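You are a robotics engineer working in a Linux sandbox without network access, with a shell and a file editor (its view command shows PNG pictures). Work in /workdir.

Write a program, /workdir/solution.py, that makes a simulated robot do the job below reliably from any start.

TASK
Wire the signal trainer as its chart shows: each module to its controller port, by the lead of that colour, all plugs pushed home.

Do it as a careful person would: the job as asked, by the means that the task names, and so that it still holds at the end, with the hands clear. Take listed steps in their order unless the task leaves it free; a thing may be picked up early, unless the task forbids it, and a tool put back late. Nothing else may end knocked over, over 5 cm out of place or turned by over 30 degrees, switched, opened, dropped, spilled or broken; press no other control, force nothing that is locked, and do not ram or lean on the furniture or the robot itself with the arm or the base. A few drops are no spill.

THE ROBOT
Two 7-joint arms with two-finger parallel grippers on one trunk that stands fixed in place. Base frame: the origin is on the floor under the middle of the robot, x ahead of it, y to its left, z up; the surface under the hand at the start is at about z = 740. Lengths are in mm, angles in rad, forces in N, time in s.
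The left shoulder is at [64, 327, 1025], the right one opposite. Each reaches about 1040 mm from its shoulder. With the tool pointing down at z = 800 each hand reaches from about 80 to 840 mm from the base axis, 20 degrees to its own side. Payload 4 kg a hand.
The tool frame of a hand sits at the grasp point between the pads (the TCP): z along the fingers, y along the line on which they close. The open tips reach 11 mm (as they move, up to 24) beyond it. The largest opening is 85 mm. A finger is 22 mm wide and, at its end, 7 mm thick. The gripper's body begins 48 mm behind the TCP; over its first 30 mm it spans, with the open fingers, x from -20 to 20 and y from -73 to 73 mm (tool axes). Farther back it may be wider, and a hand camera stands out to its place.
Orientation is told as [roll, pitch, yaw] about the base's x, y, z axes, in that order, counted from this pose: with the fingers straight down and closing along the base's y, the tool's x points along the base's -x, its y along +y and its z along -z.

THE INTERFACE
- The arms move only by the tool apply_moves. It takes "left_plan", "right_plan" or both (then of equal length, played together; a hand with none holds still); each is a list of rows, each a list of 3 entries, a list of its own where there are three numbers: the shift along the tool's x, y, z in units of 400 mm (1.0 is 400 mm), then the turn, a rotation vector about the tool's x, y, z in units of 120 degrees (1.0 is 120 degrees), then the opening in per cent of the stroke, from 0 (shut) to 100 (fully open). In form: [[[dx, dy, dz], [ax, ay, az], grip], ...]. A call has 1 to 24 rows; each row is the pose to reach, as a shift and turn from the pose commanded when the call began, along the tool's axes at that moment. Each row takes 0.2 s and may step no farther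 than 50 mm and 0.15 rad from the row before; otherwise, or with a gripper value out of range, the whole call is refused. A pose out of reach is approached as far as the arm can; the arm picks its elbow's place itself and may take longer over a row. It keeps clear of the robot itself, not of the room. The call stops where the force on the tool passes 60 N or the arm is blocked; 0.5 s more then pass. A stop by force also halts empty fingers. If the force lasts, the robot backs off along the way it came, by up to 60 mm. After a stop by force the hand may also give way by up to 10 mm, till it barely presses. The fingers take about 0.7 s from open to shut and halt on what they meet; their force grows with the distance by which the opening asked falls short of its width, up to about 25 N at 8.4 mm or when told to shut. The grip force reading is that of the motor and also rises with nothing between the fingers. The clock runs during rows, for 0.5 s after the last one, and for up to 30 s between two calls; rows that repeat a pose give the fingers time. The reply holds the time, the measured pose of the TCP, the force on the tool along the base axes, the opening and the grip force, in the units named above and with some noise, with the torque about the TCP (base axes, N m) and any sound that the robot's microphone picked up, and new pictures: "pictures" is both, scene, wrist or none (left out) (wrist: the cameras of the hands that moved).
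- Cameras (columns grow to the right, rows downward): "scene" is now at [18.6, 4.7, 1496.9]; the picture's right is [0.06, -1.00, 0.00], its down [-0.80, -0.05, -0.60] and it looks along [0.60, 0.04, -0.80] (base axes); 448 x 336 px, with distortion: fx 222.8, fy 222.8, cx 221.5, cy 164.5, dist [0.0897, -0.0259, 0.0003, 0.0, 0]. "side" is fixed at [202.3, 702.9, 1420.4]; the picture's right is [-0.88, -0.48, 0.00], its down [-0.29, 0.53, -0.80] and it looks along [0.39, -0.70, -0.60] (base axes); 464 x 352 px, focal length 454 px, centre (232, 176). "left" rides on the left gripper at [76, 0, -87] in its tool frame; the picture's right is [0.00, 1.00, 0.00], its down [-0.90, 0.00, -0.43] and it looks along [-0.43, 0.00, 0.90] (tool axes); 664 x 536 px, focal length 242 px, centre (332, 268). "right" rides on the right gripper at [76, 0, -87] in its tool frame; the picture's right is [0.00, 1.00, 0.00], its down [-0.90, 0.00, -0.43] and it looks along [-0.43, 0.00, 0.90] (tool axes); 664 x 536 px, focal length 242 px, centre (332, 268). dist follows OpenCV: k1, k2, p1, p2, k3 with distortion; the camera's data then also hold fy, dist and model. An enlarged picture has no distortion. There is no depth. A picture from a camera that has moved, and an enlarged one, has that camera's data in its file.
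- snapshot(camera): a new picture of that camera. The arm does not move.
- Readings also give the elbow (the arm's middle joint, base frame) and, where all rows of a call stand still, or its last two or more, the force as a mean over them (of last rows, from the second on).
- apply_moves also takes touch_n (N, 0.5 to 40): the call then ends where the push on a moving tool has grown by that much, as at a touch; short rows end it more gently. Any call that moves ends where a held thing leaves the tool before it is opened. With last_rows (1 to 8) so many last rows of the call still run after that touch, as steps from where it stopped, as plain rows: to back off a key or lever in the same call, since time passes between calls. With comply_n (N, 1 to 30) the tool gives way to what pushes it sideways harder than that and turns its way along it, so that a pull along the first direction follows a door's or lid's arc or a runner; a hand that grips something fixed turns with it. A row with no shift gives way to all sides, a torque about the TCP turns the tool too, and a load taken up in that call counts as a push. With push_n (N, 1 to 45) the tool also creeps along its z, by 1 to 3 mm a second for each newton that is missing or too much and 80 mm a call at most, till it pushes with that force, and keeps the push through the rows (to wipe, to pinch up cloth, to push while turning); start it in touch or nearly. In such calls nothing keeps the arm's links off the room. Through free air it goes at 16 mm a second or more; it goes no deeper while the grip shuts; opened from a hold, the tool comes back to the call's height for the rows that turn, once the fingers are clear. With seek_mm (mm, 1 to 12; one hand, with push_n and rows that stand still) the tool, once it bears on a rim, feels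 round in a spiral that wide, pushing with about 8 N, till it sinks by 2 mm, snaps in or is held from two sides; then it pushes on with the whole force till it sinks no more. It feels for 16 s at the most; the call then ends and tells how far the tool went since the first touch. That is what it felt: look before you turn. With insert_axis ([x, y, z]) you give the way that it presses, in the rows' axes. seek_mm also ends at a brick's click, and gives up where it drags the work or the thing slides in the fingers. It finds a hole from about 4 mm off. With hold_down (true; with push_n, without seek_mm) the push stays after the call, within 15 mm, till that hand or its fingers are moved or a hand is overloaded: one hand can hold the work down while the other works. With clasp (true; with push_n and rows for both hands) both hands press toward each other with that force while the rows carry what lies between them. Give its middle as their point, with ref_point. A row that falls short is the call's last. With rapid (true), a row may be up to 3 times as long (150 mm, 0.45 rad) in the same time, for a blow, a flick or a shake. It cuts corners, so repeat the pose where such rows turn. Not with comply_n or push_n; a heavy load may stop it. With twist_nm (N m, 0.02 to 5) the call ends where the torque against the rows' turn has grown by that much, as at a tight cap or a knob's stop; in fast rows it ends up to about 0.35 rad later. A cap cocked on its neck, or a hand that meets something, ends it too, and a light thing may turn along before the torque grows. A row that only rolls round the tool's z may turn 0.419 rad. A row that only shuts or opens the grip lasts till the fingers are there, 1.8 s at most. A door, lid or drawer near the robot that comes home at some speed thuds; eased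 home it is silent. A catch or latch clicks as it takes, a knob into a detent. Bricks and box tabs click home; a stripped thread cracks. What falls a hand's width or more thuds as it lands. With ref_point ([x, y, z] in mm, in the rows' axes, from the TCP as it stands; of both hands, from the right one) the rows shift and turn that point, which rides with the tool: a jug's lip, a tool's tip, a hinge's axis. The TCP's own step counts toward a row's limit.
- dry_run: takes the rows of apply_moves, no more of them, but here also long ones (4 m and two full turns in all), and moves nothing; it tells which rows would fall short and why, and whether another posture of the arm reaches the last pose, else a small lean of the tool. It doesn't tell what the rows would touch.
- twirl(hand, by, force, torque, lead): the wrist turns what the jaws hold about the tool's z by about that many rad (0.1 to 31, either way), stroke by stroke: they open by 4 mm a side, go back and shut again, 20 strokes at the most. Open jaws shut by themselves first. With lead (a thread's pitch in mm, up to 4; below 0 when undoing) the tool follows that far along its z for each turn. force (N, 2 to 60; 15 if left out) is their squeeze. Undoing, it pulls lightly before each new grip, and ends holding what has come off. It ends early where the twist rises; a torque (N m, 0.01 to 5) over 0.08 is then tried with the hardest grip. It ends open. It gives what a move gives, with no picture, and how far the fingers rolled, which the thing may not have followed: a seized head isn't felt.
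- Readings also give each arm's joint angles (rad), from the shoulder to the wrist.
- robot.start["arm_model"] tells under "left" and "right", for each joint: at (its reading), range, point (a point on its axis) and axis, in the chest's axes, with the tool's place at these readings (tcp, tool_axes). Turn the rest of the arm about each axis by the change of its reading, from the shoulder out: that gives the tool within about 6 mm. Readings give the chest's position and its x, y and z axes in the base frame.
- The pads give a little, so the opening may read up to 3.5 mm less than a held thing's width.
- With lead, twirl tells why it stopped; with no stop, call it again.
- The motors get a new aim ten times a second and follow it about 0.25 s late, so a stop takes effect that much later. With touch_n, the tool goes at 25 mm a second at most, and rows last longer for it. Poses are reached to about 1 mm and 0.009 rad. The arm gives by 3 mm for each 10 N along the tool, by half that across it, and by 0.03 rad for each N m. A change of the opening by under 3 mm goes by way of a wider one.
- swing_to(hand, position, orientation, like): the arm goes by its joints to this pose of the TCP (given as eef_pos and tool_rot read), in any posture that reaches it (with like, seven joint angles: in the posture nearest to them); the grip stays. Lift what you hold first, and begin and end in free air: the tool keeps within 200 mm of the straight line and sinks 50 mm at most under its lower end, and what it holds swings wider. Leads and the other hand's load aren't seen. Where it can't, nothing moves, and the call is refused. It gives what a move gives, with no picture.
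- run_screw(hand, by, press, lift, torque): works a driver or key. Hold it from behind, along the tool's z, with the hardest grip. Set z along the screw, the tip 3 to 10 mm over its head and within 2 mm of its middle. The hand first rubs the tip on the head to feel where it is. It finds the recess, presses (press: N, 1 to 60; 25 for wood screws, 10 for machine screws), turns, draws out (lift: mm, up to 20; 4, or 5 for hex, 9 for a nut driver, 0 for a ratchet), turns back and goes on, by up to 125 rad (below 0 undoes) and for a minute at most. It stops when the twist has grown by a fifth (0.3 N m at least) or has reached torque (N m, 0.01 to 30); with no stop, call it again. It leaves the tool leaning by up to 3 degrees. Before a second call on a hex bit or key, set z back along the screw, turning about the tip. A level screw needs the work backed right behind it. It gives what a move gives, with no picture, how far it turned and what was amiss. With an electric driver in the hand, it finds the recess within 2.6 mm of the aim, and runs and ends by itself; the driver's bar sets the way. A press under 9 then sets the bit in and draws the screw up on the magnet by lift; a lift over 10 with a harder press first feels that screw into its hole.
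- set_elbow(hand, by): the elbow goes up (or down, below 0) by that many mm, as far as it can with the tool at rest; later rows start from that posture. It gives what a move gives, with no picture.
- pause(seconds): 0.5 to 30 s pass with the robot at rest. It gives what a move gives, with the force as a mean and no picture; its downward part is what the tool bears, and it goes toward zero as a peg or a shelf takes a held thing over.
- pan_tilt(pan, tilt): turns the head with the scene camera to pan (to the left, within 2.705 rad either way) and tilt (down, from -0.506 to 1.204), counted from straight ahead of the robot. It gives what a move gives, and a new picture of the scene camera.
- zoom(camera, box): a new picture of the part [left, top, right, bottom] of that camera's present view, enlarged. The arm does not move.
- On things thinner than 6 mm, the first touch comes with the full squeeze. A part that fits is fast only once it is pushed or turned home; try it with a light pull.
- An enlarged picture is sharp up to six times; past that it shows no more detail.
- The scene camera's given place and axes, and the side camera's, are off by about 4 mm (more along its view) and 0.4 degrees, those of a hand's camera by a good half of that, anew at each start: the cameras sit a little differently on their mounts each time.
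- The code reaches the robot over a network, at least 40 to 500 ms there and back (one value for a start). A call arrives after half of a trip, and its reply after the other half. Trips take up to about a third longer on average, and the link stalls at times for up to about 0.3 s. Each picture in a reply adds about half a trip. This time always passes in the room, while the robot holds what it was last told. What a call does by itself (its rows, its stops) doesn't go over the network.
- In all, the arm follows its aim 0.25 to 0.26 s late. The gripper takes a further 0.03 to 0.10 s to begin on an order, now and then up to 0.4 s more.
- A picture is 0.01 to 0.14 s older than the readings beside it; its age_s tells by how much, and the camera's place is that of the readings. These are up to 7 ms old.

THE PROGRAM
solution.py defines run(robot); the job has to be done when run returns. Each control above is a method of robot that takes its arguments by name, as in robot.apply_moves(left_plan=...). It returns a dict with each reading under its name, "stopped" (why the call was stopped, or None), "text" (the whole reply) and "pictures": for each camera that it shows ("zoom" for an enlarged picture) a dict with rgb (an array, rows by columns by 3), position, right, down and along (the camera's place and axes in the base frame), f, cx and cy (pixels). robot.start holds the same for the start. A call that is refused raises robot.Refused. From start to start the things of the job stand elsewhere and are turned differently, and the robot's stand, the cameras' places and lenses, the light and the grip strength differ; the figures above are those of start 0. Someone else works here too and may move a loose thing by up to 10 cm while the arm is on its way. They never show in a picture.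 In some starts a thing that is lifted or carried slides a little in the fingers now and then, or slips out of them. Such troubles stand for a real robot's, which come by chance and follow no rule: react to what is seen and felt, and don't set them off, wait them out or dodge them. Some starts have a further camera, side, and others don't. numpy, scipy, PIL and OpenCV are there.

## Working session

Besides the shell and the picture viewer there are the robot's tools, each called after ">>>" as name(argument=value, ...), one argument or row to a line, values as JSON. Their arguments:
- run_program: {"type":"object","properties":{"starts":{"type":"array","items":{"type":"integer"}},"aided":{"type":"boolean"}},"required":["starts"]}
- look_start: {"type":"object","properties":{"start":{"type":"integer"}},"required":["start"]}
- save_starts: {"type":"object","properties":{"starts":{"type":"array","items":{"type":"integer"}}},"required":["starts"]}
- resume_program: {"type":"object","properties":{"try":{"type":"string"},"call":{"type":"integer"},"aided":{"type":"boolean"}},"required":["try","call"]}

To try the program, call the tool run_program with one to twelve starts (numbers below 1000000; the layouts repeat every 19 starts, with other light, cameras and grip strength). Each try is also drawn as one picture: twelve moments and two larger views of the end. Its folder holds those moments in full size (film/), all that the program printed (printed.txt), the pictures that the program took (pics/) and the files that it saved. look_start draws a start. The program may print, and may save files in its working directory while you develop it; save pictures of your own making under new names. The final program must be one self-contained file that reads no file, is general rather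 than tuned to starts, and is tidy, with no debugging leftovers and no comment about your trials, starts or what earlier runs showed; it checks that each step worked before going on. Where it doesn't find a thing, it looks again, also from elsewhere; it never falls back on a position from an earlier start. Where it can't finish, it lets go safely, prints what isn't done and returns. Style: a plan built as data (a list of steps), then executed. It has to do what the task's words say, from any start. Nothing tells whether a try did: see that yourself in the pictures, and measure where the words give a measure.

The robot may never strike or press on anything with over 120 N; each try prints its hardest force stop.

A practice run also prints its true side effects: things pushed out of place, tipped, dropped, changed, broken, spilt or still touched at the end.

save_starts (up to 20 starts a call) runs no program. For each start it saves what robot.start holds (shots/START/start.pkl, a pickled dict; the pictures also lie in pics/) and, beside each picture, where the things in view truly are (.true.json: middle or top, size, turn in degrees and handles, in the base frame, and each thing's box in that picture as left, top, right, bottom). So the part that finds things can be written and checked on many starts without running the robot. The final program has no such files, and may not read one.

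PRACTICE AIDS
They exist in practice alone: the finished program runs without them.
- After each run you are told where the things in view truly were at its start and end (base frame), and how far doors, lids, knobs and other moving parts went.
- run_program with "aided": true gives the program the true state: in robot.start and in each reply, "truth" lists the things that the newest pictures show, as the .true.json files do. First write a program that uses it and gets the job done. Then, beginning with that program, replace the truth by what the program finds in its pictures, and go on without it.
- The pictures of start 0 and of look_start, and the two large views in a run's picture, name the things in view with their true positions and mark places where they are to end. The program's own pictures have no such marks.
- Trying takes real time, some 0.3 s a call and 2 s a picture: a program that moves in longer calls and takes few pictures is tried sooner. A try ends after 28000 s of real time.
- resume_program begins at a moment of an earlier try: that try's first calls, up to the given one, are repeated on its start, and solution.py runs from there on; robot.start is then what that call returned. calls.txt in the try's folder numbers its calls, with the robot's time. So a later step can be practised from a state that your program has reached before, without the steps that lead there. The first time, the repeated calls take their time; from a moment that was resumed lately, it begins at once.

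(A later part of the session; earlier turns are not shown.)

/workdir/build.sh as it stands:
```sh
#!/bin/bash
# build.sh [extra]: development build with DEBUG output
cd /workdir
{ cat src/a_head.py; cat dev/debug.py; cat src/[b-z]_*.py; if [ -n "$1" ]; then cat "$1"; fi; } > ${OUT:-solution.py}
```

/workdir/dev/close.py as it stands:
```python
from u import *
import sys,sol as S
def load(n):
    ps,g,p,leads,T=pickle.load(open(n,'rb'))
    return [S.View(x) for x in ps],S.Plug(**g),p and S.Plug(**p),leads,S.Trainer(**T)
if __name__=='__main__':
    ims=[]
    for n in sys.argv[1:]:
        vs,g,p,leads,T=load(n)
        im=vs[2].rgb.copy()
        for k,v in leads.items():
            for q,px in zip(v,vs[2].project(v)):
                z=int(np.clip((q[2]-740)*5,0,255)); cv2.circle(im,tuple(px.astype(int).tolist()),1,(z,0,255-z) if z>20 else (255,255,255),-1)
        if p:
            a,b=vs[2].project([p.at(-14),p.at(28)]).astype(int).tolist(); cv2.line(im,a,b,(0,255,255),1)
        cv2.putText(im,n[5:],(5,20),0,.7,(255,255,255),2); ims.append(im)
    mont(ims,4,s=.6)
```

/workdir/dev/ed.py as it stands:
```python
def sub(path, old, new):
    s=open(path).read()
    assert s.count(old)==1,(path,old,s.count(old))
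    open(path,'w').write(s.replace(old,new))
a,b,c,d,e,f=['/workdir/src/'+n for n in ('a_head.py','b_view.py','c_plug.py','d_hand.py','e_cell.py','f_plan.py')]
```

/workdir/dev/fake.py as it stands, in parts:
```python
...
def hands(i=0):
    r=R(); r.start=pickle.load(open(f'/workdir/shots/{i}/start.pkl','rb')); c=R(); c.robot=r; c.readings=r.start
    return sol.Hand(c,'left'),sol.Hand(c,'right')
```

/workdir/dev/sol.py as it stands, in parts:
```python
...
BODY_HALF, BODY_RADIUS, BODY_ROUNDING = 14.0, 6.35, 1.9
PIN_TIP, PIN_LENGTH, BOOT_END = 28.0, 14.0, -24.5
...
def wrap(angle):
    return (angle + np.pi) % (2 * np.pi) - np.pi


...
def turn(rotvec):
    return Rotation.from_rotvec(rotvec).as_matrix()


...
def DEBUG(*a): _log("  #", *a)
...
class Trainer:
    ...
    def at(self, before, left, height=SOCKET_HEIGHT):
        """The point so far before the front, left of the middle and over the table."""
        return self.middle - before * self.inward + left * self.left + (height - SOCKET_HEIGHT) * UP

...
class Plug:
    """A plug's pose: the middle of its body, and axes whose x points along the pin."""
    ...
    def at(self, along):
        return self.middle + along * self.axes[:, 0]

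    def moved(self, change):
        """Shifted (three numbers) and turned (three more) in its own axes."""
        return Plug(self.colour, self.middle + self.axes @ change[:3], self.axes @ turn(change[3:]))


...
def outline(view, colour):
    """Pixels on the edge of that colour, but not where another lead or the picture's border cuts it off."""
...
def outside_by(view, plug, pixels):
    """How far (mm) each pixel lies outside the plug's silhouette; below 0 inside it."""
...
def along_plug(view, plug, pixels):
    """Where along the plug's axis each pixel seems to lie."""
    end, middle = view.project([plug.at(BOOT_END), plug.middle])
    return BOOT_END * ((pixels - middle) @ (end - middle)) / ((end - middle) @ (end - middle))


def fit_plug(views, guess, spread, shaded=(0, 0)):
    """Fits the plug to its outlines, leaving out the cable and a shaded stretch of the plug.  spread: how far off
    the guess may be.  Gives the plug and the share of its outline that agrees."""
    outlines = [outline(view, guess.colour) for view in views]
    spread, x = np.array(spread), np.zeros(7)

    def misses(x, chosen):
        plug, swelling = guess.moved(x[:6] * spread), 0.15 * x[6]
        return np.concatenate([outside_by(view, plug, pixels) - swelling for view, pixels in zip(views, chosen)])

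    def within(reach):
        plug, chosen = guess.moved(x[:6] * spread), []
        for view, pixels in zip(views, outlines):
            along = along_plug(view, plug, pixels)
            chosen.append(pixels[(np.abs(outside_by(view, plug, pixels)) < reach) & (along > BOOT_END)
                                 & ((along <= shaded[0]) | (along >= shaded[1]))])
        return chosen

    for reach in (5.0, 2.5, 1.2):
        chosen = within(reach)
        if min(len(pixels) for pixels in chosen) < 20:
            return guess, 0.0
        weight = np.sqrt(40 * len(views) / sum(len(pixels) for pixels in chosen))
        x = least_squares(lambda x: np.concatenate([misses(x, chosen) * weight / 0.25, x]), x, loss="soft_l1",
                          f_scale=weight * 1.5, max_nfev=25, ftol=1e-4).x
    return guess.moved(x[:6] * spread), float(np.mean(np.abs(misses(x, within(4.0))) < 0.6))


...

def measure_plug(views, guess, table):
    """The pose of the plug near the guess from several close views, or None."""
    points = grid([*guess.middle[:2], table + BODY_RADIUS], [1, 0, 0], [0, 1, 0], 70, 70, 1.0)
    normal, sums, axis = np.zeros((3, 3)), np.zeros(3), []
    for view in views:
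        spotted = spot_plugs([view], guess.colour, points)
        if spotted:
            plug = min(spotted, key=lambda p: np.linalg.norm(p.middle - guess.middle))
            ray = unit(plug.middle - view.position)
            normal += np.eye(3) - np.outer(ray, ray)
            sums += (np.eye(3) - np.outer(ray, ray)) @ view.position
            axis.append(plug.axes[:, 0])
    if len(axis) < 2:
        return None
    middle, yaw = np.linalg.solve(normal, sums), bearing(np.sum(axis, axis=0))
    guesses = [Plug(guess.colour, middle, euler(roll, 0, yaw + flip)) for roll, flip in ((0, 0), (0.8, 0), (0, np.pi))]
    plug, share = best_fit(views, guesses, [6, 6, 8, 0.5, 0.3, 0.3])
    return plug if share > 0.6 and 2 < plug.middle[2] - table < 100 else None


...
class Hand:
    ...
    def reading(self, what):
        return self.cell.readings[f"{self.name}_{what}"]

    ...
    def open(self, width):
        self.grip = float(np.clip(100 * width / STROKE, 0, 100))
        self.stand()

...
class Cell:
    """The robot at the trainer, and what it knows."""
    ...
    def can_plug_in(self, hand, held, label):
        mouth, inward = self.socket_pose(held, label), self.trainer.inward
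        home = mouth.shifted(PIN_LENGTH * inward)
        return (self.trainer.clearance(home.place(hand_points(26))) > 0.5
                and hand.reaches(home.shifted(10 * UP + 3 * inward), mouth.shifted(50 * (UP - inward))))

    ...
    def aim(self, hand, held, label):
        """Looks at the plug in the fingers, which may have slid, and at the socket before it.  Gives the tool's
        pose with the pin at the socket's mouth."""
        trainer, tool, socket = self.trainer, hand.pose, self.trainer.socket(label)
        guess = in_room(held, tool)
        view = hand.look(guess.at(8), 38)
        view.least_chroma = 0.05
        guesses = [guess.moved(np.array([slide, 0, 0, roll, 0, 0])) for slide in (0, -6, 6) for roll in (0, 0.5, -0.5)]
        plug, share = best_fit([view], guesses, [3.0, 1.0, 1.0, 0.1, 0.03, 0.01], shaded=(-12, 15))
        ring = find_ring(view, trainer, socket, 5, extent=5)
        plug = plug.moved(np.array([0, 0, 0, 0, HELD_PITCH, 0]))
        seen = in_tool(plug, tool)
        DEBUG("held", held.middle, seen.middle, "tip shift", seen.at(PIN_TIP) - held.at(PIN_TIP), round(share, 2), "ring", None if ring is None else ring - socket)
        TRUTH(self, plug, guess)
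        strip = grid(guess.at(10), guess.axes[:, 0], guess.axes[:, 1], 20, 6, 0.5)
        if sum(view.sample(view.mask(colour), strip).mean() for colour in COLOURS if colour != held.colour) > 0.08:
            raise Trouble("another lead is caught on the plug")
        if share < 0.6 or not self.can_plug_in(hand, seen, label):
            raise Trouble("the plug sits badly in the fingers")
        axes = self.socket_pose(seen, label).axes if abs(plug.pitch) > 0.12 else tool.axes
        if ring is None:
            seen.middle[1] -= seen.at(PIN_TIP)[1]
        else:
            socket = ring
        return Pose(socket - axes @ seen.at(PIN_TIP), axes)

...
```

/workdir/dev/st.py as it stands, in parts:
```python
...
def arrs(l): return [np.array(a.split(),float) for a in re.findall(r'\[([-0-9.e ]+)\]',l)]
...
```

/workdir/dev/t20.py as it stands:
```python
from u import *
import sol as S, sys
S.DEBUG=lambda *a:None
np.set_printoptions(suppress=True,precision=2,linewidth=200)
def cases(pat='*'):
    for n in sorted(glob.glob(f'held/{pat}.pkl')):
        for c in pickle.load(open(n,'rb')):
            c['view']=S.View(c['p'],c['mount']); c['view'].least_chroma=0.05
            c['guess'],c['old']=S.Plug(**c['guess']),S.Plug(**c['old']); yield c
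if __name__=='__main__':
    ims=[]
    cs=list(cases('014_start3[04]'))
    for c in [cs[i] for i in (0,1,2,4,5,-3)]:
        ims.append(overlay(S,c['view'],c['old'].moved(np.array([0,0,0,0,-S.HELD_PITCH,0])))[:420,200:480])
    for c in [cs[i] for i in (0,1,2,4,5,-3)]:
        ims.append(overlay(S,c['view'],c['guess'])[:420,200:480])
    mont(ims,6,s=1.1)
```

View /workdir/v/m.png

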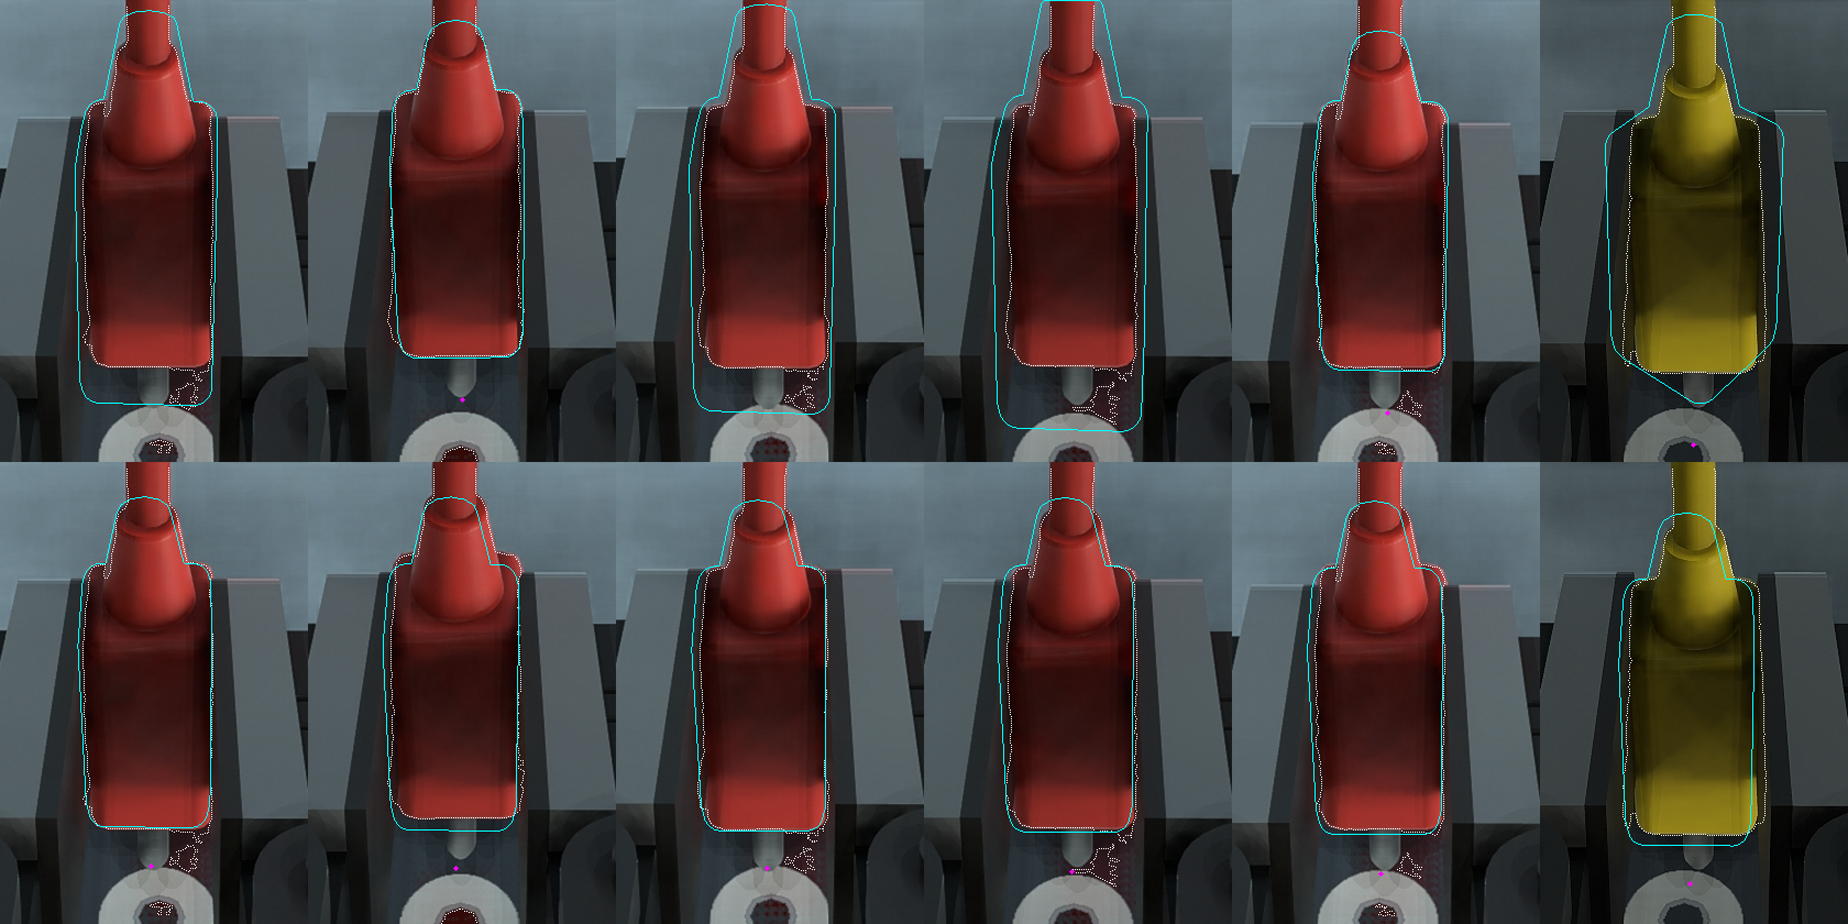

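```bash
cd /workdir; cat > dev/t21.py <<'EOF'
from t20 import *
from scipy.optimize import least_squares
import itertools, multiprocessing as mp
def fit(view,guess,spread,o):
    px=S.outline(view,guess.colour)
    spread,x=np.array(spread),np.zeros(7)
    def misses(x,p):
        return S.outside_by(view,guess.moved(x[:6]*spread),p)-0.15*x[6]
    def within(reach):
        plug=guess.moved(x[:6]*spread)
        al=S.along_plug(view,plug,px); lo,hi=o['sh']
        return px[(np.abs(S.outside_by(view,plug,px))<reach)&(al>S.BOOT_END)&((al<=lo)|(al>=hi))]
    for reach in (5.0,2.5,1.2):
        ch=within(reach)
        if len(ch)<20: return guess,0.0
        w=np.sqrt(40/len(ch))
        if o.get('quad'):
            def res(x):
                r=misses(x,ch)/0.25
                return np.concatenate([w*r/(1+(r/1.5)**2)**o['quad'],x])
            x=least_squares(res,x,max_nfev=25,ftol=1e-4).x
        else:
            x=least_squares(lambda x:np.concatenate([misses(x,ch)*w/0.25,x]),x,loss='soft_l1',f_scale=w*1.5,max_nfev=25,ftol=1e-4).x
    return guess.moved(x[:6]*spread),float(np.mean(np.abs(misses(x,within(4.0)))<0.6))
def est(c,o):
    g=c['guess'].moved(np.array(o.get('pert',[0.0]*6)))
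    rolls=(0,0.5,-0.5) if not o.get('w') else ((0,) if c['grip']<14.3 else (0.7,-0.7,0))
    best=(g,0)
    for gg in [g.moved(np.array([s,0,0,r,0,0])) for s in (0,-6,6) for r in rolls]:
        f=fit(c['view'],gg,o.get('sp',[3,1,1,.1,.03,.01]),o)
        if f[1]>best[1]+0.04: best=f
        if best[1]>0.95: break
    return best
CS=list(cases())
def job(o):
    out=[]
    for c in CS:
        p,sh=est(c,o) if o else (c['old'].moved(np.array([0,0,0,0,-S.HELD_PITCH,0])),1)
        p=S.Plug(p.colour,p.middle,S.turn([0,S.HELD_PITCH,0])@p.axes) if o.get('fix') else p.moved(np.array([0,0,0,0,S.HELD_PITCH,0]))
        tip=p.at(28)
        out.append([*(tip-c['truth'] if c['truth'] is not None else [np.nan]*3),*(tip-c['guess'].at(28)),sh,c['grip']])
    A=np.array(out)
    return f"{o}\n   err mean {np.nanmean(A[:,:3],0)} std {np.nanstd(A[:,:3],0)} max {np.nanmax(np.abs(A[:,:3]),0)}  diag z {np.nanmean(A[A[:,7]>14.3,2]):.2f} {np.nanstd(A[A[:,7]>14.3,2]):.2f} shift max {np.abs(A[:,3:6]).max(0)} share min {np.sort(A[:,6])[:4]}"
if __name__=='__main__':
    print(len(CS))
    for s in mp.Pool(2).imap(job,eval(sys.argv[1])): print(s,flush=True)
EOF
time OMP_NUM_THREADS=1 ./py dev/t21.py "[{},dict(sh=(-12,10)),dict(sh=(-12,10),quad=.25),dict(sh=(-12,10),quad=.25,w=1),dict(sh=(-12,15),quad=.25,w=1),dict(sh=(-12,5),quad=.25,w=1),dict(sh=(0,0),quad=.25,w=1),dict(sh=(-12,10),quad=.25,w=1,fix=1)]"
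```

```text
296
{}
   err mean [ 0.31  0.3  -0.15] std [0.89 0.8  0.9 ] max [2.62 2.47 5.34]  diag z -0.96 0.55 shift max [12.05  2.48 19.25] share min [1. 1. 1. 1.]
{'sh': (-12, 10)}
   err mean [ 0.13  0.3  -0.67] std [1.02 0.83 0.77] max [3.87 2.39 3.01]  diag z -0.83 0.64 shift max [16.13  2.66 13.73] share min [0.62 0.63 0.65 0.66]
{'sh': (-12, 10), 'quad': 0.25}
   err mean [ 0.04  0.29 -0.63] std [1.   0.82 0.76] max [3.14 2.33 2.77]  diag z -0.95 0.67 shift max [4.1  2.48 3.93] share min [0.65 0.7  0.71 0.72]
{'sh': (-12, 10), 'quad': 0.25, 'w': 1}
   err mean [ 0.03  0.35 -0.63] std [1.01 0.84 0.75] max [3.24 3.01 2.61]  diag z -0.86 0.62 shift max [4.49 2.82 3.93] share min [0.65 0.7  0.71 0.72]
{'sh': (-12, 15), 'quad': 0.25, 'w': 1}
   err mean [ 0.19  0.34 -0.31] std [0.96 0.84 0.75] max [2.44 2.77 2.17]  diag z -0.92 0.54 shift max [4.4  2.58 3.74] share min [0.67 0.69 0.71 0.73]
Still running in the background as job /tmp/bash_jobs.1000/06e6ed5df5fd (pid 4726).
```

```bash
cd /workdir; cat /tmp/bash_jobs.1000/06e6ed5df5fd/stdout /tmp/bash_jobs.1000/06e6ed5df5fd/stderr; cat /tmp/bash_jobs.1000/06e6ed5df5fd/rc; pgrep -af t21
```

```text
296
{}
   err mean [ 0.31  0.3  -0.15] std [0.89 0.8  0.9 ] max [2.62 2.47 5.34]  diag z -0.96 0.55 shift max [12.05  2.48 19.25] share min [1. 1. 1. 1.]
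{'sh': (-12, 10)}
   err mean [ 0.13  0.3  -0.67] std [1.02 0.83 0.77] max [3.87 2.39 3.01]  diag z -0.83 0.64 shift max [16.13  2.66 13.73] share min [0.62 0.63 0.65 0.66]
{'sh': (-12, 10), 'quad': 0.25}
   err mean [ 0.04  0.29 -0.63] std [1.   0.82 0.76] max [3.14 2.33 2.77]  diag z -0.95 0.67 shift max [4.1  2.48 3.93] share min [0.65 0.7  0.71 0.72]
{'sh': (-12, 10), 'quad': 0.25, 'w': 1}
   err mean [ 0.03  0.35 -0.63] std [1.01 0.84 0.75] max [3.24 3.01 2.61]  diag z -0.86 0.62 shift max [4.49 2.82 3.93] share min [0.65 0.7  0.71 0.72]
{'sh': (-12, 15), 'quad': 0.25, 'w': 1}
   err mean [ 0.19  0.34 -0.31] std [0.96 0.84 0.75] max [2.44 2.77 2.17]  diag z -0.92 0.54 shift max [4.4  2.58 3.74] share min [0.67 0.69 0.71 0.73]
{'sh': (-12, 5), 'quad': 0.25, 'w': 1}
   err mean [-0.03  0.36 -0.57] std [1.02 0.85 0.79] max [2.52 3.24 2.7 ]  diag z -0.71 0.51 shift max [4.61 3.05 4.22] share min [0.57 0.68 0.74 0.74]
{'sh': (0, 0), 'quad': 0.25, 'w': 1}
   err mean [ 0.11  0.36 -0.13] std [1.   0.83 0.83] max [2.39 3.03 2.44]  diag z -0.47 0.57 shift max [4.46 2.83 3.66] share min [0.56 0.66 0.67 0.68]
{'sh': (-12, 10), 'quad': 0.25, 'w': 1, 'fix': 1}
   err mean [ 0.03  0.3  -0.65] std [1.01 0.8  0.77] max [3.24 2.32 2.61]  diag z -1.16 0.63 shift max [4.48 2.13 3.93] share min [0.65 0.7  0.71 0.72]

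real	12m20.328s
user	19m38.951s
sys	0m8.314s
0
```

```bash
cd /workdir; sed -i 's/^CS=list(cases())/CS=list(cases())[::int(os.environ.get("STEP",1))]/' dev/t21.py; time STEP=8 OMP_NUM_THREADS=1 timeout 560 ./py dev/t21.py "[dict(sh=sh,quad=.25,pert=p) for p in ([4,0,0,0,0,0],[-4,0,0,0,0,0],[8,0,0,0,0,0],[0,0,3,0,0,0],[0,0,0,0,.15,0]) for sh in ((-12,15),(0,0))]" | cut -c1-200
```

```text
37
{'sh': (-12, 15), 'quad': 0.25, 'pert': [4, 0, 0, 0, 0, 0]}
   err mean [ 0.2   0.17 -0.02] std [0.82 0.71 1.5 ] max [2.09 1.61 6.55]  diag z -1.39 0.00 shift max [2.76 1.62 3.74] share min [0.68 0.81 0.85 0.92]
{'sh': (0, 0), 'quad': 0.25, 'pert': [4, 0, 0, 0, 0, 0]}
   err mean [ 0.12  0.22 -0.17] std [0.8  0.74 0.71] max [2.03 1.62 1.46]  diag z -1.03 0.00 shift max [2.95 1.93 3.7 ] share min [0.67 0.74 0.75 0.78]
{'sh': (-12, 15), 'quad': 0.25, 'pert': [-4, 0, 0, 0, 0, 0]}
   err mean [-0.38  0.21  0.18] std [0.75 0.74 0.73] max [1.46 1.66 1.73]  diag z -0.96 0.00 shift max [3.34 1.67 2.54] share min [0.73 0.81 0.85 0.92]
{'sh': (0, 0), 'quad': 0.25, 'pert': [-4, 0, 0, 0, 0, 0]}
   err mean [-0.55  0.16  0.32] std [0.77 0.75 0.71] max [1.67 1.62 1.84]  diag z -0.63 0.00 shift max [3.75 1.94 2.25] share min [0.66 0.74 0.75 0.75]
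{'sh': (-12, 15), 'quad': 0.25, 'pert': [8, 0, 0, 0, 0, 0]}
   err mean [ 0.68  0.2  -0.12] std [0.78 0.75 1.94] max [2.41 1.66 8.81]  diag z -1.55 0.00 shift max [2.98 1.67 6.  ] share min [0.57 0.69 0.85 0.92]
{'sh': (0, 0), 'quad': 0.25, 'pert': [8, 0, 0, 0, 0, 0]}
   err mean [ 0.6   0.21 -0.31] std [0.8  0.75 1.12] max [2.37 1.62 3.96]  diag z -1.76 0.00 shift max [2.87 1.93 3.86] share min [0.67 0.67 0.74 0.75]
{'sh': (-12, 15), 'quad': 0.25, 'pert': [0, 0, 3, 0, 0, 0]}
   err mean [-2.1   0.12  1.45] std [0.81 0.83 1.55] max [3.52 1.93 8.27]  diag z 0.29 0.00 shift max [5.07 1.78 5.46] share min [0.66 0.78 0.84 0.92]
{'sh': (0, 0), 'quad': 0.25, 'pert': [0, 0, 3, 0, 0, 0]}
   err mean [-2.32  0.19  1.7 ] std [0.83 0.75 1.36] max [3.74 1.62 7.48]  diag z 1.33 0.00 shift max [5.5  1.96 4.67] share min [0.66 0.7  0.74 0.74]
{'sh': (-12, 15), 'quad': 0.25, 'pert': [0, 0, 0, 0, 0.15, 0]}
   err mean [-1.5   0.26 -0.48] std [0.81 0.73 0.78] max [2.84 1.61 2.09]  diag z -2.09 0.00 shift max [4.85 1.62 3.22] share min [0.73 0.76 0.78 0.82]
{'sh': (0, 0), 'quad': 0.25, 'pert': [0, 0, 0, 0, 0.15, 0]}
   err mean [-1.28  0.2  -0.59] std [1.   0.75 1.13] max [4.14 1.6  4.35]  diag z -4.35 0.00 shift max [4.78 1.62 4.46] share min [0.65 0.7  0.7  0.72]
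real	3m23.031s
user	6m2.134s
sys	0m1.550s
```

```bash
cd /workdir; ./py - <<'EOF'
from ed import *
s=open(c).read()
i,j=s.index('def fit_plug('),s.index('def measure_plug(')
s=s[:i]+'''def fit_plug(views, guess, spread):
    """Fits the plug to its outlines, leaving out the cable.  spread: how far off the guess may be.
    Gives the plug and the share of its outline that agrees."""
    outlines = [outline(view, guess.colour) for view in views]
    spread, x = np.array(spread), np.zeros(7)

    def misses(x, chosen):
        plug, swelling = guess.moved(x[:6] * spread), 0.15 * x[6]
        return np.concatenate([outside_by(view, plug, pixels) - swelling for view, pixels in zip(views, chosen)])

    def residuals(x, chosen):
        errors = misses(x, chosen) / 0.25
        softened = errors / (1 + (errors / 1.5) ** 2) ** 0.25
        return np.concatenate([softened * np.sqrt(40 * len(views) / len(errors)), x])

    def within(reach):
        plug = guess.moved(x[:6] * spread)
        return [pixels[(np.abs(outside_by(view, plug, pixels)) < reach) & (along_plug(view, plug, pixels) > BOOT_END)]
                for view, pixels in zip(views, outlines)]

    for reach in (5.0, 2.5, 1.2):
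        chosen = within(reach)
        if min(len(pixels) for pixels in chosen) < 20:
            return guess, 0.0
        x = least_squares(residuals, x, args=(chosen,), max_nfev=25, ftol=1e-4).x
    return guess.moved(x[:6] * spread), float(np.mean(np.abs(misses(x, within(4.0))) < 0.6))


def best_fit(views, guesses, spread):
    """The best of the fits from several guesses.  A later one has to be clearly better."""
    best = (guesses[0], 0.0)
    for guess in guesses:
        fit = fit_plug(views, guess, spread)
        if fit[1] > best[1] + 0.04:
            best = fit
        if best[1] > 0.95:
            break
    DEBUG("fit", best[0].middle, np.degrees(Rotation.from_matrix(best[0].axes).as_euler("xyz")).round(1), round(best[1], 2))
    return best


'''+s[j:]
open(c,'w').write(s)
sub(e,'''        guesses = [guess.moved(np.array([slide, 0, 0, roll, 0, 0])) for slide in (0, -6, 6) for roll in (0, 0.5, -0.5)]
        plug, share = best_fit([view], guesses, [3.0, 1.0, 1.0, 0.1, 0.03, 0.01], shaded=(-12, 15))
''','''        rolls = (0.7, -0.7, 0) if hand.reading("width") > 2 * BODY_RADIUS + 1.6 else (0,)
        guesses = [guess.moved(np.array([slide, 0, 0, roll, 0, 0])) for slide in (0, -6, 6) for roll in rolls]
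        plug, share = best_fit([view], guesses, [3.0, 1.0, 1.0, 0.1, 0.03, 0.01])
''')
sub(e,"if share < 0.6 or not self.can_plug_in(hand, seen, label):","if share < 0.35 or not self.can_plug_in(hand, seen, label):")
EOF
OUT=dev/sol.py ./build.sh; cat > dev/t22.py <<'EOF'
from close import *
import multiprocessing as mp
S.DEBUG=lambda *a:None
np.set_printoptions(suppress=True,precision=2,linewidth=200)
def job(n):
    vs,g,p,leads,T=load(n)
    q=S.measure_plug(vs,g,T.table)
    if p is None or q is None: return n,None,p is None,q is None
    return n,np.array([*(q.middle-p.middle),np.degrees(S.wrap(q.yaw-p.yaw)),np.degrees(q.pitch-p.pitch)])
if __name__=='__main__':
    R=mp.Pool(2).map(job,sorted(glob.glob('runs/014_*/close*.pkl')))
    A=np.array([r[1] for r in R if r[1] is not None]); print(len(A),A.mean(0),A.std(0),np.abs(A).max(0))
    for r in R:
        if r[1] is None or np.abs(r[1]).max()>1.5: print(r)
EOF
time OMP_NUM_THREADS=1 timeout 560 ./py dev/t22.py
```

```text
110 [ 0.   -0.   -0.02 -0.   -0.05] [0.02 0.02 0.05 0.04 0.19] [0.07 0.12 0.23 0.18 0.95]
real	1m16.967s
user	2m6.076s
sys	0m2.602s
```

```bash
cd /workdir; cat > dev/x_onehand.py <<'EOF'
_measure = Cell.measure_trainer
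def _m(self):
    _measure(self)
    bad = self.hands[int(abs(self.robot.start["left_eef_pos"][0]) * 10) % 2]
    bad.faults = 99
    print("without the", bad.name, "hand")
Cell.measure_trainer = _m
Cell.start_afresh = lambda self: self.misses.clear()
ROUNDS = 2
EOF
./build.sh dev/x_onehand.py
```

```text
(no output)
```

>>> run_program(
  starts=[1,2,9,12,14,30],
  aided=true,
)

```text
start 1: the program ran to its end; ended at 1161 s after 440 calls; force stops 0; side effects: none; picture: runs/015_start1/film.png
truly, at the start (base frame, mm): blue lead middle [291.0, 358.0, 743.0]; blue plug middle [400.0, 356.0, 746.0], turned -115.0 degrees; blue plug middle [362.0, 275.0, 746.0], turned -115.0 degrees; green lead middle [266.0, 144.0, 743.0]; green plug middle [365.0, 192.0, 746.0], turned -88.0 degrees; green plug middle [368.0, 102.0, 746.0], turned -88.0 degrees; red lead middle [352.0, -5.0, 743.0]; red plug middle [453.0, 37.0, 746.0], turned -92.0 degrees; red plug middle [451.0, -53.0, 746.0], turned -92.0 degrees; yellow lead middle [335.0, -97.0, 743.0]; yellow plug middle [445.0, -104.0, 746.0], turned -117.0 degrees; yellow plug middle [403.0, -184.0, 746.0], turned -117.0 degrees; folded orange t-shirt middle [424.0, 678.0, 769.0], turned -89.0 degrees; folded orange t-shirt middle [431.0, 681.0, 749.0], turned -91.0 degrees
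truly, at the end (base frame, mm): blue lead middle [412.0, -85.0, 783.0]; blue plug middle [488.0, -200.0, 785.0], turned 90.0 degrees; blue plug middle [488.0, 38.0, 785.0], turned -90.0 degrees; green lead middle [356.0, 102.0, 756.0]; green plug middle [375.0, 209.0, 748.0], turned -43.0 degrees; green plug middle [488.0, 102.0, 785.0], turned -90.0 degrees; red lead middle [391.0, -62.0, 764.0]; red plug middle [488.0, -14.0, 785.0], turned -90.0 degrees; red plug middle [488.0, -110.0, 785.0], turned -90.0 degrees; yellow lead middle [392.0, 203.0, 763.0]; yellow plug middle [488.0, 250.0, 785.0], turned -90.0 degrees; yellow plug middle [488.0, 154.0, 785.0], turned -90.0 degrees; folded orange t-shirt middle [424.0, 678.0, 769.0], turned -89.0 degrees; turret middle [500.0, -600.0, 775.0], turned -90.0 degrees; folded orange t-shirt middle [431.0, 681.0, 749.0], turned -91.0 degrees; elbow housing middle [600.0, -597.0, 785.0], turned -90.0 degrees
without the left hand
trouble, connect the green lead at BUTTON and IN B: no plug of it can be taken hold of
trouble, check the yellow lead at SENSOR: no hand can look at the plug
trouble, check the yellow lead at SENSOR: no hand can look at the plug
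trouble, connect the green lead at BUTTON and IN B: no plug of it can be taken hold of
trouble, check the yellow lead at SENSOR: no hand can look at the plug
trouble, check the yellow lead at SENSOR: no hand can look at the plug
not done: connect the green lead at BUTTON and IN B; check the yellow lead at SENSOR; check the green lead at BUTTON

start 2: the program ran to its end; ended at 1191 s after 503 calls; force stops 0; side effects: none; picture: runs/015_start2/film.png
truly, at the start (base frame, mm): blue lead middle [371.0, 79.0, 744.0]; blue plug middle [479.0, 99.0, 746.0], turned -103.0 degrees; blue plug middle [457.0, 12.0, 746.0], turned -103.0 degrees; green lead middle [306.0, 17.0, 743.0]; green plug middle [411.0, 49.0, 746.0], turned -98.0 degrees; green plug middle [399.0, -41.0, 746.0], turned -98.0 degrees; red lead middle [371.0, -203.0, 743.0]; red plug middle [450.0, -128.0, 746.0], turned -70.0 degrees; red plug middle [481.0, -212.0, 746.0], turned -71.0 degrees; yellow lead middle [304.0, -174.0, 745.0]; yellow plug middle [411.0, -186.0, 747.0], turned -120.0 degrees; yellow plug middle [375.0, -256.0, 749.0], turned -115.0 degrees
truly, at the end (base frame, mm): blue lead middle [460.0, -230.0, 773.0]; blue plug middle [538.0, -112.0, 785.0], turned -89.0 degrees; blue plug middle [538.0, -350.0, 785.0], turned -90.0 degrees; green lead middle [459.0, 70.0, 783.0]; green plug middle [538.0, 190.0, 785.0], turned -90.0 degrees; green plug middle [538.0, -48.0, 785.0], turned -90.0 degrees; red lead middle [441.0, -213.0, 763.0]; red plug middle [538.0, -164.0, 785.0], turned -90.0 degrees; red plug middle [538.0, -260.0, 785.0], turned -90.0 degrees; yellow lead middle [443.0, 60.0, 771.0]; yellow plug middle [538.0, 4.0, 785.0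], turned -90.0 degrees; yellow plug middle [538.0, 100.0, 785.0], turned 90.0 degrees; folded orange t-shirt middle [473.0, 528.0, 769.0], turned -89.0 degrees; folded orange t-shirt middle [480.0, 531.0, 749.0], turned -91.0 degrees; turret middle [550.0, -750.0, 775.0], turned -90.0 degrees
without the left hand
all leads are connected and all plugs are home

start 9: the program ran to its end; ended at 1127 s after 553 calls; force stops 0; side effects: none; picture: runs/015_start9/film.png
truly, at the start (base frame, mm): blue lead middle [447.0, 247.0, 743.0]; blue plug middle [503.0, 341.0, 746.0], turned -55.0 degrees; blue plug middle [555.0, 267.0, 746.0], turned -55.0 degrees; green lead middle [437.0, 120.0, 743.0]; green plug middle [508.0, 204.0, 746.0], turned -64.0 degrees; green plug middle [547.0, 123.0, 746.0], turned -64.0 degrees; red lead middle [391.0, -19.0, 743.0]; red plug middle [475.0, 52.0, 746.0], turned -74.0 degrees; red plug middle [500.0, -34.0, 746.0], turned -74.0 degrees; yellow lead middle [453.0, -142.0, 743.0]; yellow plug middle [544.0, -81.0, 746.0], turned -81.0 degrees; yellow plug middle [559.0, -170.0, 746.0], turned -81.0 degrees; folded orange t-shirt middle [573.0, 678.0, 769.0], turned -89.0 degrees; folded orange t-shirt middle [580.0, 681.0, 749.0], turned -91.0 degrees
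truly, at the end (base frame, mm): blue lead middle [559.0, -80.0, 773.0]; blue plug middle [638.0, 38.0, 785.0], turned -89.0 degrees; blue plug middle [638.0, -200.0, 785.0], turned -90.0 degrees; green lead middle [561.0, 222.0, 766.0]; green plug middle [638.0, 340.0, 785.0], turned -90.0 degrees; green plug middle [638.0, 102.0, 785.0], turned -91.0 degrees; red lead middle [541.0, -62.0, 763.0]; red plug middle [638.0, -14.0, 785.0], turned -90.0 degrees; red plug middle [638.0, -110.0, 785.0], turned -90.0 degrees; yellow lead middle [542.0, 199.0, 771.0]; yellow plug middle [638.0, 154.0, 784.0], turned 91.0 degrees; yellow plug middle [638.0, 250.0, 785.0], turned -90.0 degrees; folded orange t-shirt middle [573.0, 678.0, 769.0], turned -89.0 degrees; folded orange t-shirt middle [580.0, 681.0, 749.0], turned -91.0 degrees; turret middle [650.0, -600.0, 775.0], turned -90.0 degrees
without the right hand
trouble, check the blue lead at VALVE: no hand can look at the plug
trouble, check the blue lead at VALVE: no hand can look at the plug
trouble, check the red lead at LAMP: no hand can look at the plug
trouble, check the red lead at LAMP: no hand can look at the plug
trouble, check the blue lead at VALVE: no hand can look at the plug
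trouble, check the blue lead at VALVE: no hand can look at the plug
trouble, check the red lead at LAMP: no hand can look at the plug
trouble, check the red lead at LAMP: no hand can look at the plug
not done: check the blue lead at VALVE; check the red lead at LAMP

start 12: the program ran to its end; ended at 926 s after 455 calls; force stops 0; side effects: none; picture: runs/015_start12/film.png
truly, at the start (base frame, mm): blue lead middle [314.0, 435.0, 743.0]; blue plug middle [423.0, 445.0, 746.0], turned -109.0 degrees; blue plug middle [394.0, 360.0, 746.0], turned -109.0 degrees; green lead middle [314.0, 187.0, 743.0]; green plug middle [416.0, 227.0, 746.0], turned -93.0 degrees; green plug middle [412.0, 137.0, 746.0], turned -93.0 degrees; red lead middle [291.0, -34.0, 743.0]; red plug middle [365.0, 40.0, 746.0], turned -64.0 degrees; red plug middle [405.0, -40.0, 746.0], turned -64.0 degrees; yellow lead middle [250.0, -169.0, 743.0]; yellow plug middle [312.0, -79.0, 746.0], turned -59.0 degrees; yellow plug middle [359.0, -156.0, 746.0], turned -59.0 degrees; folded orange t-shirt middle [424.0, 728.0, 769.0], turned -89.0 degrees; folded orange t-shirt middle [431.0, 731.0, 749.0], turned -91.0 degrees
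truly, at the end (base frame, mm): blue lead middle [409.0, -29.0, 772.0]; blue plug middle [488.0, 88.0, 785.0], turned -90.0 degrees; blue plug middle [488.0, -150.0, 785.0], turned -91.0 degrees; green lead middle [411.0, 271.0, 767.0]; green plug middle [488.0, 390.0, 785.0], turned -90.0 degrees; green plug middle [488.0, 152.0, 785.0], turned -90.0 degrees; red lead middle [392.0, -2.0, 763.0]; red plug middle [488.0, 36.0, 785.0], turned -90.0 degrees; red plug middle [488.0, -60.0, 785.0], turned -90.0 degrees; yellow lead middle [391.0, 253.0, 763.0]; yellow plug middle [488.0, 300.0, 785.0], turned -90.0 degrees; yellow plug middle [488.0, 204.0, 785.0], turned -90.0 degrees; turret middle [500.0, -550.0, 775.0], turned -90.0 degrees; folded orange t-shirt middle [424.0, 728.0, 769.0], turned -89.0 degrees; dial ring middle [500.0, -650.0, 745.0], turned -90.0 degrees; elbow housing middle [600.0, -547.0, 785.0], turned -90.0 degrees
without the right hand
all leads are connected and all plugs are home

start 14: the program ran to its end; ended at 969 s after 447 calls; force stops 0; side effects: none; picture: runs/015_start14/film.png
truly, at the start (base frame, mm): blue lead middle [387.0, 283.0, 743.0]; blue plug middle [493.0, 311.0, 746.0], turned -100.0 degrees; blue plug middle [478.0, 222.0, 746.0], turned -100.0 degrees; green lead middle [370.0, 55.0, 743.0]; green plug middle [479.0, 66.0, 746.0], turned -109.0 degrees; green plug middle [451.0, -20.0, 746.0], turned -109.0 degrees; red lead middle [330.0, -101.0, 743.0]; red plug middle [440.0, -97.0, 746.0], turned -112.0 degrees; red plug middle [406.0, -180.0, 746.0], turned -112.0 degrees; yellow lead middle [394.0, -310.0, 743.0]; yellow plug middle [481.0, -243.0, 746.0], turned -77.0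 degrees; yellow plug middle [502.0, -331.0, 746.0], turned -77.0 degrees
truly, at the end (base frame, mm): blue lead middle [397.0, -95.0, 753.0]; blue plug middle [538.0, -62.0, 784.0], turned -90.0 degrees; blue plug middle [378.0, -234.0, 748.0], turned -162.0 degrees; green lead middle [461.0, 121.0, 767.0]; green plug middle [538.0, 240.0, 785.0], turned -90.0 degrees; green plug middle [538.0, 2.0, 785.0], turned -91.0 degrees; red lead middle [441.0, -162.0, 764.0]; red plug middle [538.0, -114.0, 785.0], turned -90.0 degrees; red plug middle [538.0, -210.0, 785.0], turned -90.0 degrees; yellow lead middle [441.0, 103.0, 763.0]; yellow plug middle [538.0, 150.0, 785.0], turned -90.0 degrees; yellow plug middle [538.0, 54.0, 785.0], turned -90.0 degrees; folded orange t-shirt middle [473.0, 578.0, 769.0], turned -89.0 degrees; folded orange t-shirt middle [480.0, 581.0, 749.0], turned -91.0 degrees; turret middle [550.0, -700.0, 775.0], turned -90.0 degrees; elbow housing middle [650.0, -697.0, 785.0], turned -90.0 degrees
without the right hand
trouble, connect the blue lead at VALVE and OUT A: no plug of it can be taken hold of
trouble, check the red lead at LAMP: no hand can look at the plug
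trouble, check the red lead at LAMP: no hand can look at the plug
trouble, connect the blue lead at VALVE and OUT A: no plug of it can be taken hold of
trouble, check the red lead at LAMP: no hand can look at the plug
trouble, check the red lead at LAMP: no hand can look at the plug
not done: connect the blue lead at VALVE and OUT A; check the blue lead at VALVE; check the red lead at LAMP

start 30: the program ran to its end; ended at 1860 s after 822 calls; force stops 0; side effects: none; picture: runs/015_start30/film.png
truly, at the start (base frame, mm): blue lead middle [476.0, 288.0, 743.0]; blue plug middle [559.0, 359.0, 746.0], turned -74.0 degrees; blue plug middle [584.0, 272.0, 746.0], turned -74.0 degrees; green lead middle [490.0, 102.0, 743.0]; green plug middle [586.0, 154.0, 746.0], turned -86.0 degrees; green plug middle [593.0, 64.0, 746.0], turned -86.0 degrees; red lead middle [491.0, -75.0, 743.0]; red plug middle [578.0, -15.0, 746.0], turned -74.0 degrees; red plug middle [602.0, -102.0, 746.0], turned -74.0 degrees; yellow lead middle [380.0, -155.0, 743.0]; yellow plug middle [485.0, -122.0, 746.0], turned -97.0 degrees; yellow plug middle [474.0, -212.0, 746.0], turned -97.0 degrees
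truly, at the end (base frame, mm): blue lead middle [565.0, -80.0, 769.0]; blue plug middle [637.0, 38.0, 785.0], turned -90.0 degrees; blue plug middle [508.0, -153.0, 748.0], turned -3.0 degrees; green lead middle [561.0, 222.0, 765.0]; green plug middle [638.0, 340.0, 785.0], turned -90.0 degrees; green plug middle [638.0, 103.0, 785.0], turned -91.0 degrees; red lead middle [542.0, -52.0, 763.0]; red plug middle [638.0, -14.0, 785.0], turned -90.0 degrees; red plug middle [637.0, -110.0, 785.0], turned -90.0 degrees; yellow lead middle [541.0, 201.0, 763.0]; yellow plug middle [638.0, 250.0, 785.0], turned -90.0 degrees; yellow plug middle [638.0, 154.0, 785.0], turned -90.0 degrees; folded orange t-shirt middle [573.0, 678.0, 769.0], turned -89.0 degrees; folded orange t-shirt middle [580.0, 681.0, 749.0], turned -91.0 degrees; turret middle [650.0, -600.0, 775.0], turned -90.0 degrees
without the right hand
trouble, connect the blue lead at VALVE and OUT A: stopped in row 3 (left hand): the force on the tool changed by as much as was asked
trouble, connect the blue lead at VALVE and OUT A: something lies under the fingers
trouble, check the red lead at LAMP: no hand can look at the plug
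trouble, check the red lead at LAMP: no hand can look at the plug
trouble, check the red lead at LAMP: no hand can look at the plug
trouble, check the red lead at LAMP: no hand can look at the plug
not done: connect the blue lead at VALVE and OUT A; check the blue lead at VALVE; check the red lead at LAMP
```

```bash
cd /workdir; sed -n '/^class Survey/,$p' src/c_plug.py; grep -n "look_closely" src/*.py; awk 'length>120 && !/DEBUG|TRUTH/ {print FILENAME": "FNR": "length}' src/*.py
```

```text
class Survey:
    """What views from above show of the table before the trainer."""

    def __init__(self, views, trainer, seated):
        self.points = grid(trainer.at(170, 0, BODY_RADIUS), [1, 0, 0], [0, 1, 0], 230, 540, 1.0)
        self.before, left = np.moveaxis(trainer.local(self.points), -1, 0)[:2]
        self.seated_colours = set(seated.values())
        self.covers, self.loose, self.gaps = {}, {}, {}
        for colour in COLOURS:
            sockets = [trainer.offset(label) for label in seated if seated[label] == colour]
            free = self.before > 0
            for socket in sockets:
                free &= (self.before > 25) | (np.abs(left - socket) > 28)
            self.loose[colour] = spot_plugs(views, colour, self.points, free)[:2 - len(sockets)]
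            cover = np.max([view.sample(view.mask(colour), self.points) for view in views], axis=0)
            self.covers[colour] = (cover > 0.4) & (self.before > 0) & (self.before < TABLE_DEPTH)
            taken = self.covers[colour].astype(np.uint8)
            if len(sockets) == 2:       # all inside the loop of a connected lead counts as taken
                between = (left > min(sockets) - 30) & (left < max(sockets) + 30) & (self.before < 200)
                loop = cv2.findNonZero(taken * between)
                if loop is not None:
                    cv2.fillConvexPoly(taken, cv2.convexHull(loop), 1)
            self.gaps[colour] = ndimage.distance_transform_edt(taken == 0)

    def room(self, plug):
        """How far a plug lying like that is from the other leads."""
        cells = np.array([plug.at(along) - self.points[0, 0] for along in (-20, -5, 10, 22)])[:, 1::-1]
        return min(ndimage.map_coordinates(gap, cells.T, order=0).min()
                   for colour, gap in self.gaps.items() if colour != plug.colour)

    def touching(self, colour):
        """The other leads that touch this one."""
        return {other for other in COLOURS if other != colour and (self.gaps[other][self.covers[colour]] < 8).any()}

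    def lying_on(self, colour):
        """The leads that touch this one, if they cut it into pieces."""
        labels = ndimage.label(ndimage.binary_dilation(self.covers[colour]), np.ones((3, 3)))[0]
        return self.touching(colour) if (np.bincount(labels.ravel())[1:] > 150).sum() > 1 else set()

    def far_end(self, colour, start):
        """Stands in for a plug that is not to be seen: the bit of its cable that is farthest from the start."""
        points = self.points[self.covers[colour] & (self.before > 50) & (self.before < TABLE_DEPTH - 30)]
        if len(points) < 60:
            return []
        end = points[np.linalg.norm(points - start, axis=1).argmax()]
        return [Plug(colour, end, euler(0, 0, bearing(end - start)))]
src/e_cell.py:144:    def look_closely(self, hands, point, yaw):
src/e_cell.py:513:                views = self.look_closely(hands + self.hands_for(guess, target.socket), guess.middle, guess.yaw)
src/e_cell.py:531:            views = self.look_closely(self.hands_for(guesses[i], target.socket), behind, guesses[i].yaw)
src/e_cell.py:541:        views = self.look_closely(self.hands_for(home, label), home.middle, trainer.yaw)
src/c_plug.py: 55: 121
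src/d_hand.py: 42: 125
src/d_hand.py: 118: 123
src/d_hand.py: 139: 123
src/d_hand.py: 202: 124
src/d_hand.py: 210: 125
src/e_cell.py: 100: 125
src/e_cell.py: 209: 126
src/e_cell.py: 215: 129
src/e_cell.py: 243: 123
src/e_cell.py: 288: 122
src/e_cell.py: 294: 128
src/e_cell.py: 295: 127
src/e_cell.py: 305: 121
src/e_cell.py: 434: 136
src/e_cell.py: 533: 124
src/f_plan.py: 16: 122
```

```bash
cd /workdir; grep -h "# share" runs/01[0145]_*/log.txt | awk '{printf "%.1f\n",$NF}' | sort | uniq -c | tr '\n' ' '; echo; grep -h "# check" runs/01[45]_*/log.txt | awk '{print $NF}' | sort -n | head -5 | tr '\n' ' '; echo; grep -h "# check" runs/01[45]_*/log.txt | sed 's/.*\[ *//; s/ .*//' | sort -n | awk '{a[NR]=$1} END{print a[1],a[2],a[3],a[int(NR/2)],a[NR]}'; grep -h "# read" runs/01[0145]_*/log.txt | sed 's/.*\[//; s/\]/ |/' | awk '{m=1; for(i=1;i<NF-1;i++) if($i<m)m=$i; print m, $NF}' | sort -n | head -4;  grep -h "# read" runs/01[0145]_*/log.txt | awk '{print $NF}' | sort -n | head -3 | tr '\n' ' '; grep -h "# rings" runs/01[0145]_*/log.txt | awk '{print $NF}' | sort -n | head -3| tr '\n' ' '; grep -h "# calibrated" runs/01[0145]_*/log.txt | awk '{print $4, $3}' | sort -n | tail -3 | tr '\n' ';'; echo; ./py dev/st.py runs/015_* | tail -8
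```

```text
0.82 0.83 0.84 0.84 0.84 
-0.88 -0.77 -0.73 0.09 1.1
0.81 0.614
0.81 0.618
0.81 0.623
0.81 0.625
0.162 0.173 0.174 0.87 0.87 0.88 0.34 59;0.34 59;0.35 52;
015_start30 red    LAMP   w12.8 true -2 est  0.2 e(0.5 1.9) g(1.3 1.9) tip  3.0 gtip  2.8 ring -0.1 seek1 dz4.0 dy1.9 fail0
015_start9 yellow IN A   w15.5 true  4 est  0.6 e(1.0 -1.3) g(-0.2 -2.6) tip -3.0 gtip -4.6 ring -0.0 seek0 dz-1.6 dy0.3 fail0
45 true pitch 0.4 1.6653327995729061 est-true -1.1044444444444443 1.2899535832399476
tip -0.48017781935006865 1.0053248619666961 gtip 0.1158564571099684 1.6291793902795422 ring -0.009777777777777776 0.23256529681779828 seeks 5.0 dz 0.388 0.9075745454537361
red -0.9 1.5 -0.5 0.4
yellow -1.8 0.9 -0.7 0.3
green -0.6 1.2 -0.0 0.8
blue -1.0 1.1 -0.6 0.1
```

```bash
cd /workdir; ./py - <<'EOF'
from st import *
R=[]
for d in sorted(glob.glob('runs/01[015]_*')):
    L=[l for l in open(d+'/log.txt') if not l.startswith('    ###')]
    table=float(re.search(r'middle=array\(\[[^,]*,[^,]*,([^\]]*)\]',[l for l in L if 'calibrated' in l][-1]).group(1))-45
    rows=[]
    for i,l in enumerate(L):
        if 'truth err' in l and L[i-1].startswith('  # fit') and 'saved' in L[i+1]:
            m,ang=arrs(L[i-1]); e=arrs(l)[0]
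            if d.endswith('011_start1') and i>150: break
            r=np.radians(ang[0]); rest=4.45*(abs(np.cos(r))+abs(np.sin(r)))+1.9
            rows.append((m[2]-table-rest,e[2],ang[0],ang[1],table-740,m[2]-e[2]-740-rest))
    R+=rows
A=np.array(R); print(len(A),'z err',A[:,1].mean(),A[:,1].std(),'table',A[:,4].mean(),A[:,4].std())
for lim in (1.5,2.5,3.5):
    m=(np.abs(A[:,0])<lim)&(np.abs(A[:,3])<6)
    sn=A[m,1]-A[m,0]
    print(lim,m.sum(),'err',A[m,1].mean().round(2),A[m,1].std().round(2),np.abs(A[m,1]).max(),'snapped',sn.mean().round(2),sn.std().round(2),np.abs(sn).max().round(2),'half',(A[m,1]-A[m,0]/2).std().round(2),'true above rest',A[m,5].mean().round(2),A[m,5].std().round(2))
print(np.sort(A[:,1])[[0,1,2,3,-4,-3,-2,-1]])
EOF
```

```text
301 z err -0.07159468438538205 0.7943664488058112 table -0.4085714285714256 0.4618296910145663
1.5 242 err -0.17 0.75 2.26 snapped -0.52 0.79 2.63 half 0.71 true above rest 0.18 0.7
2.5 286 err -0.1 0.77 2.26 snapped -0.69 0.88 3.0 half 0.72 true above rest 0.31 0.76
3.5 291 err -0.09 0.77 2.26 snapped -0.72 0.89 3.0 half 0.72 true above rest 0.32 0.76
[-2.26 -2.03 -1.89 -1.88  1.91  1.95  2.23  2.82]
```

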